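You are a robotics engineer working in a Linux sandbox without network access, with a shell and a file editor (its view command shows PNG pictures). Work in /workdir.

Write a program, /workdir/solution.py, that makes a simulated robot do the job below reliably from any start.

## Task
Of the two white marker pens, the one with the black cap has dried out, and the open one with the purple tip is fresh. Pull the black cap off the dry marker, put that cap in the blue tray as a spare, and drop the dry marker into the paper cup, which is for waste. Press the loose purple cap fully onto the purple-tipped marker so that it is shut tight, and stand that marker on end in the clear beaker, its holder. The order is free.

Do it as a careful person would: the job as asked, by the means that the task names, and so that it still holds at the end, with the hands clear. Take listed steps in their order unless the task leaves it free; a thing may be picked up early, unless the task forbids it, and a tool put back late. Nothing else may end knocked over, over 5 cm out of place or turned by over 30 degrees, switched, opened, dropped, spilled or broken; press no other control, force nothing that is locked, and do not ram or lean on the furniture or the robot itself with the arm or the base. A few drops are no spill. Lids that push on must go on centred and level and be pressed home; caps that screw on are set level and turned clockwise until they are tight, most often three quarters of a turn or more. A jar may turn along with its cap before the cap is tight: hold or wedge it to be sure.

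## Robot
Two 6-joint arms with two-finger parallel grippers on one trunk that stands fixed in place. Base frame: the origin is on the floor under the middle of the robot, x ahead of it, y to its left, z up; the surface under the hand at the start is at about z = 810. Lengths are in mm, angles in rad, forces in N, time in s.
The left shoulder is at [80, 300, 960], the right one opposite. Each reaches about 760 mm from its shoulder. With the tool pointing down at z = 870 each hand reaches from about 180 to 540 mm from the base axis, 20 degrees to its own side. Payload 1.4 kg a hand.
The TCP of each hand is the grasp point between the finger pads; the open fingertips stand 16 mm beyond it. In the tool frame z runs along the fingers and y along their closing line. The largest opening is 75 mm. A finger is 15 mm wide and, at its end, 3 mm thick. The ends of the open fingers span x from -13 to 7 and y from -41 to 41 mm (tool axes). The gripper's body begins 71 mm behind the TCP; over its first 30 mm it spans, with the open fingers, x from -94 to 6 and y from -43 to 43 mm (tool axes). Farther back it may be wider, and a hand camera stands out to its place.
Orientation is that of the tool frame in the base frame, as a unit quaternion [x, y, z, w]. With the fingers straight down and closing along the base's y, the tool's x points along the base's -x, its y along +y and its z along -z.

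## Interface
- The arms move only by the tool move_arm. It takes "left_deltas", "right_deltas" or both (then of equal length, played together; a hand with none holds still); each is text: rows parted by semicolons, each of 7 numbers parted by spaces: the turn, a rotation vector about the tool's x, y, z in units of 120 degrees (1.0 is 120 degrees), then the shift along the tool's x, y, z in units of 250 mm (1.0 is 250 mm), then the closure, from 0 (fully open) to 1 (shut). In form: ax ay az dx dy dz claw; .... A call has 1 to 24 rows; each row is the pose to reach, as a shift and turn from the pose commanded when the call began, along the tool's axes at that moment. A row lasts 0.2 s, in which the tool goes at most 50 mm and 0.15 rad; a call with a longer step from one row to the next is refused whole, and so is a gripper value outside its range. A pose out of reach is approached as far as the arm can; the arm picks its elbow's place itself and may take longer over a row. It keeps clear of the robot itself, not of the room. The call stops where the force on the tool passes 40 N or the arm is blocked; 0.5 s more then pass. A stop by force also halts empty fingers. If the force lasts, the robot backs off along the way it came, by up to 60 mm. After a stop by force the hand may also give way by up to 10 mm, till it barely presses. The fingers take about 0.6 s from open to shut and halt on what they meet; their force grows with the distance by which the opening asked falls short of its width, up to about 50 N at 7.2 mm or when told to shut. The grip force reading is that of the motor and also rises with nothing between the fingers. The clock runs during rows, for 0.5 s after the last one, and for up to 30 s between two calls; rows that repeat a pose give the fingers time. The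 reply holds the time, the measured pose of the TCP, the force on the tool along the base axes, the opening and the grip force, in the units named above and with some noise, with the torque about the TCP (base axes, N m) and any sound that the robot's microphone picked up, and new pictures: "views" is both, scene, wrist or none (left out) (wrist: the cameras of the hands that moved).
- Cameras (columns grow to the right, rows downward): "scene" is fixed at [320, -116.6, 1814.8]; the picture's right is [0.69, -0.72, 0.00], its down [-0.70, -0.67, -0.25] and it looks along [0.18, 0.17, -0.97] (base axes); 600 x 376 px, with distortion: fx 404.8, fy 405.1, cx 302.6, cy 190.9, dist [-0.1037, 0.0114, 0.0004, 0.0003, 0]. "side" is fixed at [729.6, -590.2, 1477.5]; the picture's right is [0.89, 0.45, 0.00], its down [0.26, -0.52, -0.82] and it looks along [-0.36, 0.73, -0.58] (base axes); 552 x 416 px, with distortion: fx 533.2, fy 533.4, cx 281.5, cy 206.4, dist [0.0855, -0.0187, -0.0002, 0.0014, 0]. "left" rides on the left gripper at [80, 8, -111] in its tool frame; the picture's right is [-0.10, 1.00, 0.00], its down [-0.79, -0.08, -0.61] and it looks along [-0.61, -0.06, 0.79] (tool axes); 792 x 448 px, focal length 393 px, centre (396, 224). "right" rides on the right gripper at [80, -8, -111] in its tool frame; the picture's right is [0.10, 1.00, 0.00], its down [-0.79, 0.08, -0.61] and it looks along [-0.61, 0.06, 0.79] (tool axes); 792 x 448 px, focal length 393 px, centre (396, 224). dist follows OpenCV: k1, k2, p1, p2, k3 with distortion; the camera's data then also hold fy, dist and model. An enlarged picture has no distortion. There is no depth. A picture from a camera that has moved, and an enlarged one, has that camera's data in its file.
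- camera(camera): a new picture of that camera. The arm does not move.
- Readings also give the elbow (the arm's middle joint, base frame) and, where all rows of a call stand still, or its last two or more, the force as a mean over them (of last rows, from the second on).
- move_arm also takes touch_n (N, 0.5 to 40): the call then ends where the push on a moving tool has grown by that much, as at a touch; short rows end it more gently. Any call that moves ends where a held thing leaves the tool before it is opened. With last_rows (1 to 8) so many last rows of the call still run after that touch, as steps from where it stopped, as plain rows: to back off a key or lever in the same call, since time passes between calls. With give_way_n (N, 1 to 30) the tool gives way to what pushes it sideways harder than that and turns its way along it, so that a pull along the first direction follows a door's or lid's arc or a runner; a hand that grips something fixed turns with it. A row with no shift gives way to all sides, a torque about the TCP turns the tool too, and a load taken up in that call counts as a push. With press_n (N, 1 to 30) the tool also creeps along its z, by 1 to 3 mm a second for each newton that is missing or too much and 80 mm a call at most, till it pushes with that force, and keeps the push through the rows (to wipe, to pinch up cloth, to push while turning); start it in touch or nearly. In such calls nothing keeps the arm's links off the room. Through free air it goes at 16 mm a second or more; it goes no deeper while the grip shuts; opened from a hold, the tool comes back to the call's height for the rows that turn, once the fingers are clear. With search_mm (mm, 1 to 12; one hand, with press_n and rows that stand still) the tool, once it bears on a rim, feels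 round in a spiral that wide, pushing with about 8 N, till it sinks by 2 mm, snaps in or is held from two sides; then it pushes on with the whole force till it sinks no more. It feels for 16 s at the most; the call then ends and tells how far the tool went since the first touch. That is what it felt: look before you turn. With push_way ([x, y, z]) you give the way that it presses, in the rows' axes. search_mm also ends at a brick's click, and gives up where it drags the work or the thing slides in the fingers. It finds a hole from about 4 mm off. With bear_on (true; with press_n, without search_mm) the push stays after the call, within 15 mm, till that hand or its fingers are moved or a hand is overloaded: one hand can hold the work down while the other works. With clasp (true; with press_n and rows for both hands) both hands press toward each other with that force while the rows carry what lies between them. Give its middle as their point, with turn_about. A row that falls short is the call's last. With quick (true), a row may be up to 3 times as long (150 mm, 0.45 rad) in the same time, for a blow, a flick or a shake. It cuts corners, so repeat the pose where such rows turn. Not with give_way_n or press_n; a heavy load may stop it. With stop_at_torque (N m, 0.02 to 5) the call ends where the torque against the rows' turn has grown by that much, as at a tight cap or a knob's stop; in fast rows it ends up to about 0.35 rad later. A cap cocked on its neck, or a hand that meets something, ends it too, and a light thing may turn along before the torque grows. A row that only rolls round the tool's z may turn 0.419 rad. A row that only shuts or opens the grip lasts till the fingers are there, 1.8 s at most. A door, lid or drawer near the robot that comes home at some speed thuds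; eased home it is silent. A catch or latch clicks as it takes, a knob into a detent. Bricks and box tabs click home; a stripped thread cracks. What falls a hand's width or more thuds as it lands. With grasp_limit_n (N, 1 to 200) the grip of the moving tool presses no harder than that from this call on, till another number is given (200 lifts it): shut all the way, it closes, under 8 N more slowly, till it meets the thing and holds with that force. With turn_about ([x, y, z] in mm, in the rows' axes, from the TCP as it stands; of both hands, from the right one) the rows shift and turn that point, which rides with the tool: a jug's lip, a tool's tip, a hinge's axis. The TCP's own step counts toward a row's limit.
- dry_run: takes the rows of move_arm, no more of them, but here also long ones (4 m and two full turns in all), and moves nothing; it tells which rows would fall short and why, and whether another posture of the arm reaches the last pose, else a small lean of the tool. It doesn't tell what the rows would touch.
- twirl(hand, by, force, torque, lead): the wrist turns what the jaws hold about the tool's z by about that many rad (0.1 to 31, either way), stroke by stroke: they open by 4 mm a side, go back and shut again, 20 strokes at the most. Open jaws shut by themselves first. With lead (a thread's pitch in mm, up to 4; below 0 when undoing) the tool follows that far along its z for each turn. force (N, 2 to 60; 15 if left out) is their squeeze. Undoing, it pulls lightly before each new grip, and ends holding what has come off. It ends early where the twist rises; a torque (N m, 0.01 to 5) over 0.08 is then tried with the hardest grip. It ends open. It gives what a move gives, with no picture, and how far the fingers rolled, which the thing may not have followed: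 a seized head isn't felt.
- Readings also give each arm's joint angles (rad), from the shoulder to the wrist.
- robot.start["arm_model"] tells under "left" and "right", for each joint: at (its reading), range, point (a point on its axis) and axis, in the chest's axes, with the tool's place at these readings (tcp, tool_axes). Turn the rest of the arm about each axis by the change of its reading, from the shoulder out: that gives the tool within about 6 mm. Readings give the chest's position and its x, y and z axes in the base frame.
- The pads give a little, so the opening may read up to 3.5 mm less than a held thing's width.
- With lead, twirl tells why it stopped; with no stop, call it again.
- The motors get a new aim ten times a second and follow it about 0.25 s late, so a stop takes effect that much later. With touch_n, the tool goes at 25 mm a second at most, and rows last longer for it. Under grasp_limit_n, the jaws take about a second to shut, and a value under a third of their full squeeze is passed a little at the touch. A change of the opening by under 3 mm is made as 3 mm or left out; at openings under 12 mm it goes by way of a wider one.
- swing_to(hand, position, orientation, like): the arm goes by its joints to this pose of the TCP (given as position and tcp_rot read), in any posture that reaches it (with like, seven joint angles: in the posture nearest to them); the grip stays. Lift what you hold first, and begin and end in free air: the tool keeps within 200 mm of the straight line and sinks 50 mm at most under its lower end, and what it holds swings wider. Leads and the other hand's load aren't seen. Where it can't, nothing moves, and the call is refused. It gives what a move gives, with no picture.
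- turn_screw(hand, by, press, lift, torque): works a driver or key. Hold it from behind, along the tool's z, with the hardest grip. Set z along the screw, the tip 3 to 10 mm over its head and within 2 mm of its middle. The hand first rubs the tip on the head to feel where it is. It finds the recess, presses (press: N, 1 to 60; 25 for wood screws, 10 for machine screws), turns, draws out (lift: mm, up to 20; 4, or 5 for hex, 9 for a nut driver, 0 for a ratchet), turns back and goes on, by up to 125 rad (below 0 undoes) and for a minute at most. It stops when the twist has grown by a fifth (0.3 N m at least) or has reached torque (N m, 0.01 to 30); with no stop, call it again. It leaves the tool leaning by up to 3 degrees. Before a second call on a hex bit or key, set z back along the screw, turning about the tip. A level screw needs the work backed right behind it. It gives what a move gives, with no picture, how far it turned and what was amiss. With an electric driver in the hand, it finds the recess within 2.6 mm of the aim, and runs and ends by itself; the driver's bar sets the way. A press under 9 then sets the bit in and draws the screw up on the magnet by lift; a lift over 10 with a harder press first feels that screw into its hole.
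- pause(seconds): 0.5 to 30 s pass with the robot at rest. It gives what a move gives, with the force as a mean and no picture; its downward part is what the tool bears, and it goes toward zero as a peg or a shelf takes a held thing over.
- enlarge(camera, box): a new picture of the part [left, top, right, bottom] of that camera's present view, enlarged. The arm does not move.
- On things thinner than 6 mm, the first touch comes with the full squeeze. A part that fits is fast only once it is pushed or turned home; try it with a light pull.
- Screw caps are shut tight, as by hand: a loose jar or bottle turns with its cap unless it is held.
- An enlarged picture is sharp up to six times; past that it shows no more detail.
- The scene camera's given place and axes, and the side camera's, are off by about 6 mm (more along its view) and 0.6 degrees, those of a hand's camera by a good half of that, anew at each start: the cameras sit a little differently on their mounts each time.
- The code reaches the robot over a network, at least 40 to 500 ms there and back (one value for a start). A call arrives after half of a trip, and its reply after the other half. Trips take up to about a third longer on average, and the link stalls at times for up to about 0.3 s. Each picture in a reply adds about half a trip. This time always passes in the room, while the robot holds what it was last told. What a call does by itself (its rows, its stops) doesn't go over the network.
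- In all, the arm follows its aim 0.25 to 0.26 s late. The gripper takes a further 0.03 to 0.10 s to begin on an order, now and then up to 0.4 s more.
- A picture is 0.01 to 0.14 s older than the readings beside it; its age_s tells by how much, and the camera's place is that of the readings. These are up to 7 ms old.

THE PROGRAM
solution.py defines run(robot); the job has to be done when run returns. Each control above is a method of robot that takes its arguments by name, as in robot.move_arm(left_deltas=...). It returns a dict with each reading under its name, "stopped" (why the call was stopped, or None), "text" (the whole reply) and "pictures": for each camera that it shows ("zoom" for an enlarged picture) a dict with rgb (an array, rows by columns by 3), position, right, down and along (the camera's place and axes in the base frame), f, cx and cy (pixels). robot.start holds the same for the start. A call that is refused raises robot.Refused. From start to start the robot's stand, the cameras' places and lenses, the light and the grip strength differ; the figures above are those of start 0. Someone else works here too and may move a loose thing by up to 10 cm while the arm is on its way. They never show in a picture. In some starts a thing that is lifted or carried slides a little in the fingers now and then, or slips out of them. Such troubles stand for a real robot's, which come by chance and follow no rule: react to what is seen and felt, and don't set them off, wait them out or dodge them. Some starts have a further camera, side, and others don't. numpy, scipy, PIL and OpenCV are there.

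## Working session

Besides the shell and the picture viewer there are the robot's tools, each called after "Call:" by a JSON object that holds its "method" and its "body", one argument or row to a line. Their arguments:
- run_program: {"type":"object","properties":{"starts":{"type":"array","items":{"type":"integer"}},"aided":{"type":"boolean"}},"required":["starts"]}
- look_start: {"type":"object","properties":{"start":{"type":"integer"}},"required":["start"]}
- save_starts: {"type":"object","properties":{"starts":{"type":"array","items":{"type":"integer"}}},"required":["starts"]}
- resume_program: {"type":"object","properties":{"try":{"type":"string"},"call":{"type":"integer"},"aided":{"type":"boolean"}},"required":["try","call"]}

Start 0 reads:
clock: 0.0
left_position: [397.2, 300.1, 884.8]
left_tcp_rot: [0.002, 1.0, -0.003, 0.0]
left_contact_force: [-0.4, 0.2, -0.6]
left_wrist_torque: [0.0, 0.0, 0.0]
left_finger_gap: 74.9
left_gripper_force: 0.1
left_joint angles: [-0.002, 0.468, 0.0, 1.628, 1.047, 1.566, -0.003]
left_elbow: [199.0, 300.2, 1195.9]
right_position: [396.8, -300.9, 884.3]
right_tcp_rot: [0.0, 1.0, 0.002, 0.0]
right_contact_force: [-0.7, -0.6, -0.8]
right_wrist_torque: [0.03, 0.01, 0.03]
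right_finger_gap: 74.9
right_gripper_force: 0.1
right_joint angles: [-0.003, 0.468, 0.0, 1.63, 1.045, 1.567, -0.003]
right_elbow: [198.9, -300.1, 1195.9]
chest position: [-0.0, -0.1, 959.9]
chest axes: [[1.0, 0.0, 0.0], [0.0, 1.0, 0.0], [0.0, 0.0, 1.0]]
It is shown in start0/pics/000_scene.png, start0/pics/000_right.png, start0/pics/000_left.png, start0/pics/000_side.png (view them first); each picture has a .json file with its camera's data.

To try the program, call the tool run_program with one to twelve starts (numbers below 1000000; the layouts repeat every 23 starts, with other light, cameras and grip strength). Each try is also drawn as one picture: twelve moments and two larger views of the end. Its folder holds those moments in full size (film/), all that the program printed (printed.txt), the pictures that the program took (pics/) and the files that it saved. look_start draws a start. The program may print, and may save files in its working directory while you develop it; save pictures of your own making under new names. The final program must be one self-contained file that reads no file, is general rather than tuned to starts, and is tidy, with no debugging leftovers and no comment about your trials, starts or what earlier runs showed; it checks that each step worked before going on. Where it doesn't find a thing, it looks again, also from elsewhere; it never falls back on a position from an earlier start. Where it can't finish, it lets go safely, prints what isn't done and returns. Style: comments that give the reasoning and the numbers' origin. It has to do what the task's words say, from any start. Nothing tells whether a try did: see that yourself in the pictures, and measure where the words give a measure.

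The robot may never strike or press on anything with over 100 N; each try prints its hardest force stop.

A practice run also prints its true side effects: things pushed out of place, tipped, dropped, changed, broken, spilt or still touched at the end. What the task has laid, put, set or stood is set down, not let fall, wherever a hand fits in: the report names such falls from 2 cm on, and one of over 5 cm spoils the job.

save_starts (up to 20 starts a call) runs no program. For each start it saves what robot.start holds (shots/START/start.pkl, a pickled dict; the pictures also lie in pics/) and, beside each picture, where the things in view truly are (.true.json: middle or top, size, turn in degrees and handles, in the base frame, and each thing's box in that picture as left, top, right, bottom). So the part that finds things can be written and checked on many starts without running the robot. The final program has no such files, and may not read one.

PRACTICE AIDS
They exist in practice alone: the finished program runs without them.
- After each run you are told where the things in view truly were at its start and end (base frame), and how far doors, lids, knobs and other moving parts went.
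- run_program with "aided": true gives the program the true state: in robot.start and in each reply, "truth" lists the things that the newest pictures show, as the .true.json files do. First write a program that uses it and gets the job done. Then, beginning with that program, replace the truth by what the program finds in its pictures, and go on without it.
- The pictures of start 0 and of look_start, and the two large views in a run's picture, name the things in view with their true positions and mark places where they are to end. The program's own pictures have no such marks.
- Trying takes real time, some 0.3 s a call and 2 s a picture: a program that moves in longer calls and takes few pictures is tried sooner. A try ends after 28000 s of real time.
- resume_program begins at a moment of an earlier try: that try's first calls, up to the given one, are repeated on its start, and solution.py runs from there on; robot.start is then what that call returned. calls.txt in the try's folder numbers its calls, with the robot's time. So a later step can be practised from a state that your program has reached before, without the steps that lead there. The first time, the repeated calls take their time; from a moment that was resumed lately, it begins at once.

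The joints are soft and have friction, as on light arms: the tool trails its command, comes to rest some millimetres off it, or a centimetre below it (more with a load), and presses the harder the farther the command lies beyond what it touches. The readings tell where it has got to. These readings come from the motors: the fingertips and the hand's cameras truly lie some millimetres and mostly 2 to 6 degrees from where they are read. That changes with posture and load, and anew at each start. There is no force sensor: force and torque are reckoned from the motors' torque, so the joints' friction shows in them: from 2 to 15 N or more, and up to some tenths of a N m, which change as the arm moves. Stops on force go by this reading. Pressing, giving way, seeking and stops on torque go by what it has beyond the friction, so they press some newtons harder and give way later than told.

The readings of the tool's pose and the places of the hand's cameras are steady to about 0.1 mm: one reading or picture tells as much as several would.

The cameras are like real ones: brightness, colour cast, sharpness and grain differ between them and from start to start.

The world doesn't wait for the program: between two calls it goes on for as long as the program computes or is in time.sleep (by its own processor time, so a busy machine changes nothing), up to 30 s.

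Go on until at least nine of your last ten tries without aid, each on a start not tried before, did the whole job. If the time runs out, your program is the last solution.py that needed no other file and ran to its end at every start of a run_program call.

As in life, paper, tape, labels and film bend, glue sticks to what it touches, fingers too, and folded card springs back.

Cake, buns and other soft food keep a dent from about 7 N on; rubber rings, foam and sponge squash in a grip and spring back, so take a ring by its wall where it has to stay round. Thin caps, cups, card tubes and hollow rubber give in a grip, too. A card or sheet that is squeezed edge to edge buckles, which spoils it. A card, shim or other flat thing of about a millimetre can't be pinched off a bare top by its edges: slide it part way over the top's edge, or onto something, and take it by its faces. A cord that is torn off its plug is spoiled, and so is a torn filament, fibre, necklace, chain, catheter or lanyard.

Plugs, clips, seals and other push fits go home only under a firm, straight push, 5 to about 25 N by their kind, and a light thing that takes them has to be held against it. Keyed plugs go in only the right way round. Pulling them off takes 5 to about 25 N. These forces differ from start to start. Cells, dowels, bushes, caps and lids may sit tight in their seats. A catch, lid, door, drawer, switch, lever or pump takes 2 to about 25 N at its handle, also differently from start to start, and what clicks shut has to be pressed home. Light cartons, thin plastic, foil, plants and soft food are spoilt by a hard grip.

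```bash
cd /workdir; ls -laR . | head -60; cat start0/pics/*.json; python3 -c "import numpy, scipy, cv2, PIL; print(numpy.__version__, scipy.__version__, cv2.__version__)"; nproc; free -g
```

```text
.:
total 16
drwxr-xr-x  4 agent agent 4096 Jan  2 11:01 .
drwxr-xr-x 22 root  root  4096 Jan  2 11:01 ..
drwxr-xr-x  2 agent agent 4096 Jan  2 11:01 pics
drwxr-xr-x  3 agent agent 4096 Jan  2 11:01 start0

./pics:
total 8
drwxr-xr-x 2 agent agent 4096 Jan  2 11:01 .
drwxr-xr-x 4 agent agent 4096 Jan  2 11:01 ..

./start0:
total 12
drwxr-xr-x 3 agent agent 4096 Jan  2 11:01 .
drwxr-xr-x 4 agent agent 4096 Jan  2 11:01 ..
drwxr-xr-x 2 agent agent 4096 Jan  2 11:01 pics

./start0/pics:
total 1552
drwxr-xr-x 2 agent agent   4096 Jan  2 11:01 .
drwxr-xr-x 3 agent agent   4096 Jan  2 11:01 ..
-rw-r--r-- 1 agent agent    195 Jan  1  1970 000_left.json
-rw-r--r-- 1 agent agent 354039 Jan  1  1970 000_left.png
-rw-r--r-- 1 agent agent    196 Jan  1  1970 000_right.json
-rw-r--r-- 1 agent agent 448128 Jan  1  1970 000_right.png
-rw-r--r-- 1 agent agent    272 Jan  1  1970 000_scene.json
-rw-r--r-- 1 agent agent 419424 Jan  1  1970 000_scene.png
-rw-r--r-- 1 agent agent    275 Jan  1  1970 000_side.json
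-rw-r--r-- 1 agent agent 335160 Jan  1  1970 000_side.png
{"position": [316.5, 308.9, 995.2], "right": [0.1003, 0.995, -0.004], "down": [0.7859, -0.0768, 0.6136], "along": [0.6102, -0.0648, -0.7896], "f": 392.7, "cx": 396.0, "cy": 224.0, "age_s": 0.043}{"position": [316.6, -309.5, 995.8], "right": [-0.0978, 0.9952, 0.0044], "down": [0.7868, 0.0746, 0.6126], "along": [0.6094, 0.0634, -0.7904], "f": 392.7, "cx": 396.0, "cy": 224.0, "age_s": 0.026}{"position": [320.0, -116.6, 1814.8], "right": [0.694, -0.72, 0.0], "down": [-0.6971, -0.6719, -0.2503], "along": [0.1802, 0.1737, -0.9682], "f": 404.8, "cx": 302.6, "cy": 190.9, "fy": 405.1, "dist": [-0.1037, 0.0114, 0.0004, 0.0003, 0], "model": "radial", "age_s": 0.071}{"position": [729.6, -590.2, 1477.5], "right": [0.8947, 0.4466, 0.0], "down": [0.2579, -0.5166, -0.8165], "along": [-0.3647, 0.7305, -0.5774], "f": 533.2, "cx": 281.5, "cy": 206.4, "fy": 533.4, "dist": [0.0855, -0.0187, -0.0002, 0.0014, 0], "model": "radial", "age_s": 0.115}2.3.5 1.16.1 4.12.0
2
               total        used        free      shared  buff/cache   available
Mem:               3           0           3           0           0           3
Swap:              0           0           0
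```

View /workdir/start0/pics/000_scene.png

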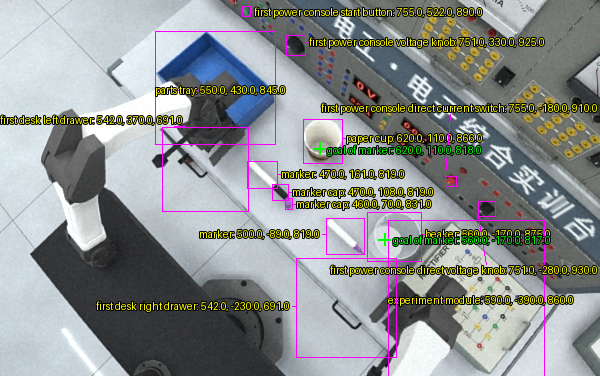

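View /workdir/start0/pics/000_right.png

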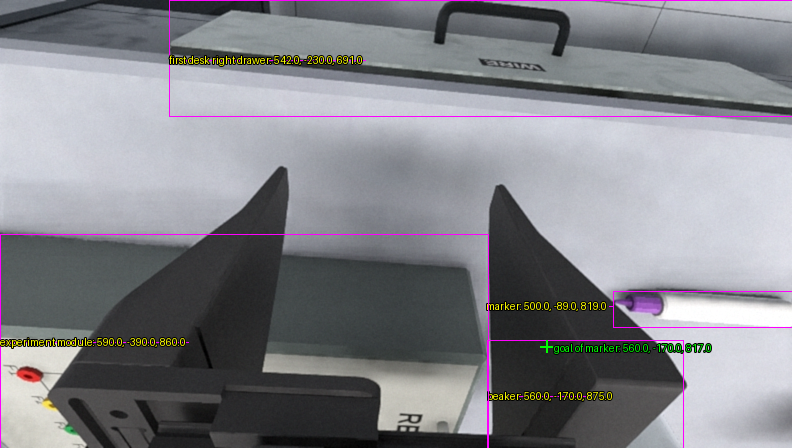

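View /workdir/start0/pics/000_left.png

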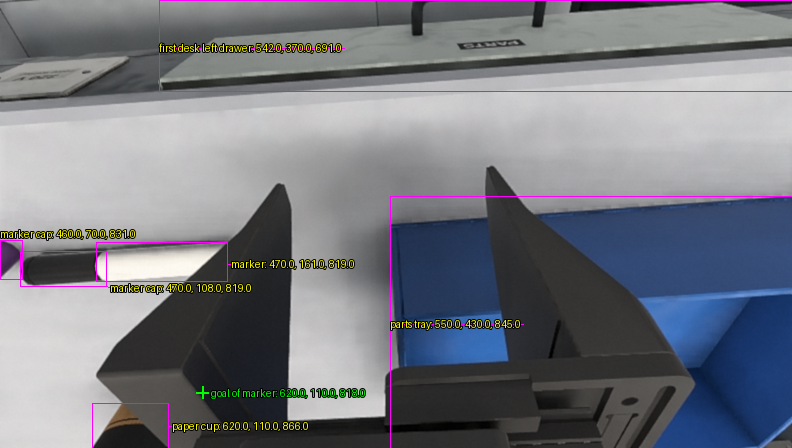

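View /workdir/start0/pics/000_side.png

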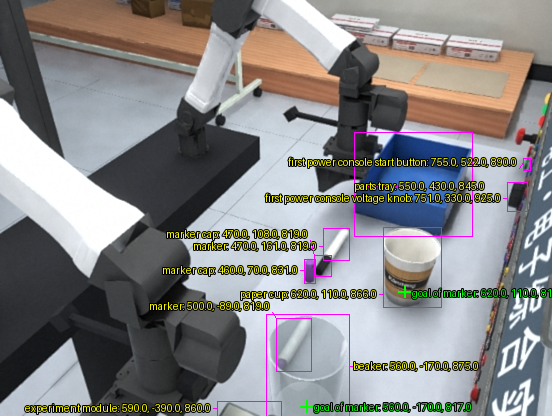

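Call:
{"method": "save_starts", "body": {
  "starts": [0,1,2,3,4,5,6,7,8,9,10,11,12,13,14,15,16,17,18,19]
}}

```text
shots/0: start.pkl, pics/000_scene.true.json, pics/000_right.true.json, pics/000_left.true.json, pics/000_side.true.json
shots/1: start.pkl, pics/000_scene.true.json, pics/000_right.true.json, pics/000_left.true.json, pics/000_side.true.json
shots/2: start.pkl, pics/000_scene.true.json, pics/000_right.true.json, pics/000_left.true.json, pics/000_side.true.json
shots/3: start.pkl, pics/000_scene.true.json, pics/000_right.true.json, pics/000_left.true.json, pics/000_side.true.json
shots/4: start.pkl, pics/000_scene.true.json, pics/000_right.true.json, pics/000_left.true.json, pics/000_side.true.json
shots/5: start.pkl, pics/000_scene.true.json, pics/000_right.true.json, pics/000_left.true.json, pics/000_side.true.json
shots/6: start.pkl, pics/000_scene.true.json, pics/000_right.true.json, pics/000_left.true.json, pics/000_side.true.json
shots/7: start.pkl, pics/000_scene.true.json, pics/000_right.true.json, pics/000_left.true.json, pics/000_side.true.json
shots/8: start.pkl, pics/000_scene.true.json, pics/000_right.true.json, pics/000_left.true.json, pics/000_side.true.json
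shots/9: start.pkl, pics/000_scene.true.json, pics/000_right.true.json, pics/000_left.true.json, pics/000_side.true.json
shots/10: start.pkl, pics/000_scene.true.json, pics/000_right.true.json, pics/000_left.true.json, pics/000_side.true.json
shots/11: start.pkl, pics/000_scene.true.json, pics/000_right.true.json, pics/000_left.true.json, pics/000_side.true.json
shots/12: start.pkl, pics/000_scene.true.json, pics/000_right.true.json, pics/000_left.true.json, pics/000_side.true.json
shots/13: start.pkl, pics/000_scene.true.json, pics/000_right.true.json, pics/000_left.true.json, pics/000_side.true.json
shots/14: start.pkl, pics/000_scene.true.json, pics/000_right.true.json, pics/000_left.true.json, pics/000_side.true.json
shots/15: start.pkl, pics/000_scene.true.json, pics/000_right.true.json, pics/000_left.true.json, pics/000_side.true.json
shots/16: start.pkl, pics/000_scene.true.json, pics/000_right.true.json, pics/000_left.true.json, pics/000_side.true.json
shots/17: start.pkl, pics/000_scene.true.json, pics/000_right.true.json, pics/000_left.true.json, pics/000_side.true.json
shots/18: start.pkl, pics/000_scene.true.json, pics/000_right.true.json, pics/000_left.true.json, pics/000_side.true.json
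shots/19: start.pkl, pics/000_scene.true.json, pics/000_right.true.json, pics/000_left.true.json, pics/000_side.true.json
```

Call:
{"method": "save_starts", "body": {
  "starts": [20,21,22,23,24,25,26,27,28,29,30,31,32,33,34,35,36,37,38,39]
}}

```text
shots/20: start.pkl, pics/000_scene.true.json, pics/000_right.true.json, pics/000_left.true.json, pics/000_side.true.json
shots/21: start.pkl, pics/000_scene.true.json, pics/000_right.true.json, pics/000_left.true.json, pics/000_side.true.json
shots/22: start.pkl, pics/000_scene.true.json, pics/000_right.true.json, pics/000_left.true.json, pics/000_side.true.json
shots/23: start.pkl, pics/000_scene.true.json, pics/000_right.true.json, pics/000_left.true.json, pics/000_side.true.json
shots/24: start.pkl, pics/000_scene.true.json, pics/000_right.true.json, pics/000_left.true.json, pics/000_side.true.json
shots/25: start.pkl, pics/000_scene.true.json, pics/000_right.true.json, pics/000_left.true.json, pics/000_side.true.json
shots/26: start.pkl, pics/000_scene.true.json, pics/000_right.true.json, pics/000_left.true.json, pics/000_side.true.json
shots/27: start.pkl, pics/000_scene.true.json, pics/000_right.true.json, pics/000_left.true.json, pics/000_side.true.json
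shots/28: start.pkl, pics/000_scene.true.json, pics/000_right.true.json, pics/000_left.true.json, pics/000_side.true.json
shots/29: start.pkl, pics/000_scene.true.json, pics/000_right.true.json, pics/000_left.true.json, pics/000_side.true.json
shots/30: start.pkl, pics/000_scene.true.json, pics/000_right.true.json, pics/000_left.true.json, pics/000_side.true.json
shots/31: start.pkl, pics/000_scene.true.json, pics/000_right.true.json, pics/000_left.true.json, pics/000_side.true.json
shots/32: start.pkl, pics/000_scene.true.json, pics/000_right.true.json, pics/000_left.true.json, pics/000_side.true.json
shots/33: start.pkl, pics/000_scene.true.json, pics/000_right.true.json, pics/000_left.true.json, pics/000_side.true.json
shots/34: start.pkl, pics/000_scene.true.json, pics/000_right.true.json, pics/000_left.true.json, pics/000_side.true.json
shots/35: start.pkl, pics/000_scene.true.json, pics/000_right.true.json, pics/000_left.true.json, pics/000_side.true.json
shots/36: start.pkl, pics/000_scene.true.json, pics/000_right.true.json, pics/000_left.true.json, pics/000_side.true.json
shots/37: start.pkl, pics/000_scene.true.json, pics/000_right.true.json, pics/000_left.true.json, pics/000_side.true.json
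shots/38: start.pkl, pics/000_scene.true.json, pics/000_right.true.json, pics/000_left.true.json, pics/000_side.true.json
shots/39: start.pkl, pics/000_scene.true.json, pics/000_right.true.json, pics/000_left.true.json, pics/000_side.true.json
```

```bash
cd /workdir; ls shots/0 shots/0/pics; cat shots/0/pics/000_scene.true.json; echo; python3 -c "
import pickle
s=pickle.load(open('shots/0/start.pkl','rb'))
for k,v in s.items():
    if k=='pictures':
        for c,p in v.items(): print(c,{kk:(vv if kk!='rgb' else vv.shape) for kk,vv in p.items()})
    else: print(k,':',v)
"
```

```text
shots/0:
pics
start.pkl

shots/0/pics:
000_left.json
000_left.png
000_left.true.json
000_right.json
000_right.png
000_right.true.json
000_scene.json
000_scene.png
000_scene.true.json
000_side.json
000_side.png
000_side.true.json
{"time_s": 0.0, "things": [{"name": "marker", "centre": [470.0, 161.0, 819.0], "size": [18.0, 18.0, 118.0], "yaw": 0.0, "tilt": 90, "foot_top_z": [808.0, 829.0], "box": [247, 161, 277, 188]}, {"name": "paper cup", "centre": [620.0, 110.0, 866.0], "size": [90.0, 88.0, 112.0], "yaw": 0.0, "tilt": 0, "foot_top_z": [810.0, 922.0], "box": [303, 119, 342, 163]}, {"name": "marker", "centre": [500.0, -89.0, 819.0], "size": [18.0, 18.0, 118.0], "yaw": 0.0, "tilt": 90, "foot_top_z": [808.0, 830.0], "box": [326, 218, 364, 254]}, {"name": "beaker", "centre": [560.0, -170.0, 875.0], "size": [104.0, 101.0, 130.0], "yaw": 0.0, "tilt": 0, "foot_top_z": [810.0, 940.0], "box": [367, 212, 421, 261]}, {"name": "parts tray", "centre": [550.0, 430.0, 845.0], "size": [260.0, 180.0, 70.0], "yaw": 90.0, "tilt": 0, "foot_top_z": [810.0, 880.0], "box": [155, 31, 275, 144]}, {"name": "experiment module", "centre": [590.0, -390.0, 860.0], "size": [210.0, 290.0, 100.0], "yaw": 0.0, "tilt": 0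, "foot_top_z": [810.0, 909.0], "handles": [[590.0, -522.0, 906.0], [590.0, -258.0, 906.0]], "box": [388, 220, 544, 378]}, {"name": "marker cap", "centre": [470.0, 108.0, 819.0], "size": [18.0, 18.0, 43.0], "yaw": 0.0, "tilt": 90, "foot_top_z": [808.0, 829.0], "box": [272, 184, 288, 200]}, {"name": "marker cap", "centre": [460.0, 70.0, 831.0], "size": [18.0, 18.0, 43.0], "yaw": 0.0, "tilt": 0, "foot_top_z": [810.0, 853.0], "box": [285, 198, 292, 209]}, {"name": "first desk left drawer", "centre": [542.0, 370.0, 691.0], "handles": [[358.0, 370.0, 698.0]], "moves": "slides", "axis": [-1.0, 0.0, 0.0], "now": 0.0, "shut_open": [0.0, 320.0], "box": [162, 127, 248, 211]}, {"name": "first desk right drawer", "centre": [542.0, -230.0, 691.0], "handles": [[358.0, -230.0, 698.0]], "moves": "slides", "axis": [-1.0, 0.0, 0.0], "now": 0.0, "shut_open": [0.0, 320.0], "box": [296, 258, 396, 357]}, {"name": "first power console voltage knob", "centre": [751.0, 330.0, 925.0], "handles": [[747.0, 330.0, 925.0]], "moves": "turns", "axis": [1.0, 0.0, 0.0], "pivot": [761.0, 330.0, 925.0], "now": -0.0, "shut_open": [0.0, 228.0], "box": [286, 35, 305, 55]}, {"name": "first power console direct voltage knob", "centre": [751.0, -280.0, 930.0], "handles": [[747.0, -280.0, 930.0]], "moves": "turns", "axis": [1.0, 0.0, 0.0], "pivot": [761.0, -280.0, 930.0], "now": 0.0, "shut_open": [0.0, 240.0], "box": [478, 201, 495, 216]}, {"name": "first power console direct current switch", "centre": [755.0, -180.0, 910.0], "handles": [[751.0, -180.0, 900.0]], "moves": "turns", "axis": [0.0, -1.0, 0.0], "pivot": [757.0, -180.0, 910.0], "now": -7.0, "shut_open": [-7.0, 7.0], "box": [445, 176, 456, 186]}, {"name": "first power console start button", "centre": [755.0, 522.0, 890.0], "handles": [[750.0, 522.0, 890.0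]], "moves": "slides", "axis": [1.0, 0.0, 0.0], "now": -0.0, "shut_open": [0.0, 3.0], "box": [242, 6, 250, 16]}]}
stopped : None
text : clock: 0.0
left_position: [397.2, 300.1, 884.8]
left_tcp_rot: [0.002, 1.0, -0.003, 0.0]
left_contact_force: [-0.4, 0.2, -0.6]
left_wrist_torque: [0.0, 0.0, 0.0]
left_finger_gap: 74.9
left_gripper_force: 0.1
left_joint angles: [-0.002, 0.468, 0.0, 1.628, 1.047, 1.566, -0.003]
left_elbow: [199.0, 300.2, 1195.9]
right_position: [396.8, -300.9, 884.3]
right_tcp_rot: [0.0, 1.0, 0.002, 0.0]
right_contact_force: [-0.7, -0.6, -0.8]
right_wrist_torque: [0.03, 0.01, 0.03]
right_finger_gap: 74.9
right_gripper_force: 0.1
right_joint angles: [-0.003, 0.468, 0.0, 1.63, 1.045, 1.567, -0.003]
right_elbow: [198.9, -300.1, 1195.9]
chest position: [-0.0, -0.1, 959.9]
chest axes: [[1.0, 0.0, 0.0], [0.0, 1.0, 0.0], [0.0, 0.0, 1.0]]
clock : 0.0
left_position : [397.2, 300.1, 884.8]
left_tcp_rot : [0.002, 1.0, -0.003, 0.0]
left_contact_force : [-0.4, 0.2, -0.6]
left_wrist_torque : [0.0, 0.0, 0.0]
left_finger_gap : 74.9
left_gripper_force : 0.1
left_joint angles : [-0.002, 0.468, 0.0, 1.628, 1.047, 1.566, -0.003]
left_elbow : [199.0, 300.2, 1195.9]
right_position : [396.8, -300.9, 884.3]
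right_tcp_rot : [0.0, 1.0, 0.002, 0.0]
right_contact_force : [-0.7, -0.6, -0.8]
right_wrist_torque : [0.03, 0.01, 0.03]
right_finger_gap : 74.9
right_gripper_force : 0.1
right_joint angles : [-0.003, 0.468, 0.0, 1.63, 1.045, 1.567, -0.003]
right_elbow : [198.9, -300.1, 1195.9]
chest position : [-0.0, -0.1, 959.9]
chest axes : [[1.0, 0.0, 0.0], [0.0, 1.0, 0.0], [0.0, 0.0, 1.0]]
scene {'position': array([ 320. , -116.6, 1814.8]), 'right': array([ 0.694, -0.72 ,  0.   ]), 'down': array([-0.6971, -0.6719, -0.2503]), 'along': array([ 0.1802,  0.1737, -0.9682]), 'f': 404.8, 'cx': 302.6, 'cy': 190.9, 'fy': 405.1, 'dist': array([-0.1037,  0.0114,  0.0004,  0.0003,  0.    ]), 'model': 'radial', 'age_s': 0.071, 'rgb': (376, 600, 3)}
right {'position': array([ 316.6, -309.5,  995.8]), 'right': array([-0.0978,  0.9952,  0.0044]), 'down': array([0.7868, 0.0746, 0.6126]), 'along': array([ 0.6094,  0.0634, -0.7904]), 'f': 392.7, 'cx': 396.0, 'cy': 224.0, 'age_s': 0.026, 'rgb': (448, 792, 3)}
left {'position': array([316.5, 308.9, 995.2]), 'right': array([ 0.1003,  0.995 , -0.004 ]), 'down': array([ 0.7859, -0.0768,  0.6136]), 'along': array([ 0.6102, -0.0648, -0.7896]), 'f': 392.7, 'cx': 396.0, 'cy': 224.0, 'age_s': 0.043, 'rgb': (448, 792, 3)}
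side {'position': array([ 729.6, -590.2, 1477.5]), 'right': array([0.8947, 0.4466, 0.    ]), 'down': array([ 0.2579, -0.5166, -0.8165]), 'along': array([-0.3647,  0.7305, -0.5774]), 'f': 533.2, 'cx': 281.5, 'cy': 206.4, 'fy': 533.4, 'dist': array([ 0.0855, -0.0187, -0.0002,  0.0014,  0.    ]), 'model': 'radial', 'age_s': 0.115, 'rgb': (416, 552, 3)}
arm_model : {'left': {'at': [-0.00157, 0.46722, 0.0, 1.62769, 1.0465, 1.56626, -0.00436], 'range': [[-2.58309, 3.01942], [-1.53589, 2.05949], [0.0, 0.0], [0.03491, 3.05433], [-1.53589, 1.53589], [0.03491, 3.10669], [-2.05949, 2.05949]], 'point': [[60.0, 300.0, -40.9], [80.0, 300.0, 0.0], [80.0, 300.0, 0.0], [198.9, 300.2, 235.7], [441.1, 300.6, 165.0], [480.6, 300.7, 91.0], [441.1, 300.5, 55.7]], 'axis': [[0.0, 0.0, -1.0], [-0.0016, 1.0, 0.0], [0.0, 0.0, 0.0], [-0.0016, 1.0, 0.0], [-0.0016, 1.0, 0.0], [1.0, 0.0016, 0.0002], [-0.0002, 0.0046, 1.0]], 'slides': [False, False, False, False, False, False, False], 'tcp': [397.1, 300.0, -75.3], 'tool_axes': [[-1.0, 0.0027, -0.0002], [0.0027, 1.0, -0.0046], [0.0002, -0.0046, -1.0]]}, 'right': {'at': [-0.00367, 0.46775, 0.0, 1.62961, 1.0451, 1.56678, -0.00436], 'range': [[-2.58309, 3.01942], [-1.53589, 2.05949], [0.0, 0.0], [0.03491, 3.05433], [-1.53589, 1.53589], [0.03491, 3.10669], [-2.05949, 2.05949]], 'point': [[60.0, -300.0, -40.9], [80.0, -300.0, 0.0], [80.0, -300.0, 0.0], [199.0, -300.5, 235.7], [441.0, -301.4, 164.4], [480.4, -301.5, 90.4], [440.9, -301.2, 55.1]], 'axis': [[0.0, 0.0, 1.0], [0.0037, 1.0, 0.0], [0.0, 0.0, 0.0], [0.0037, 1.0, 0.0], [0.0037, 1.0, 0.0], [-1.0, 0.0037, 0.0009], [-0.0009, 0.004, -1.0]], 'slides': [False, False, False, False, False, False, False], 'tcp': [396.8, -300.8, -75.9], 'tool_axes': [[-1.0, -0.0007, 0.0009], [-0.0007, 1.0, 0.004], [-0.0009, 0.004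, -1.0]]}}
```

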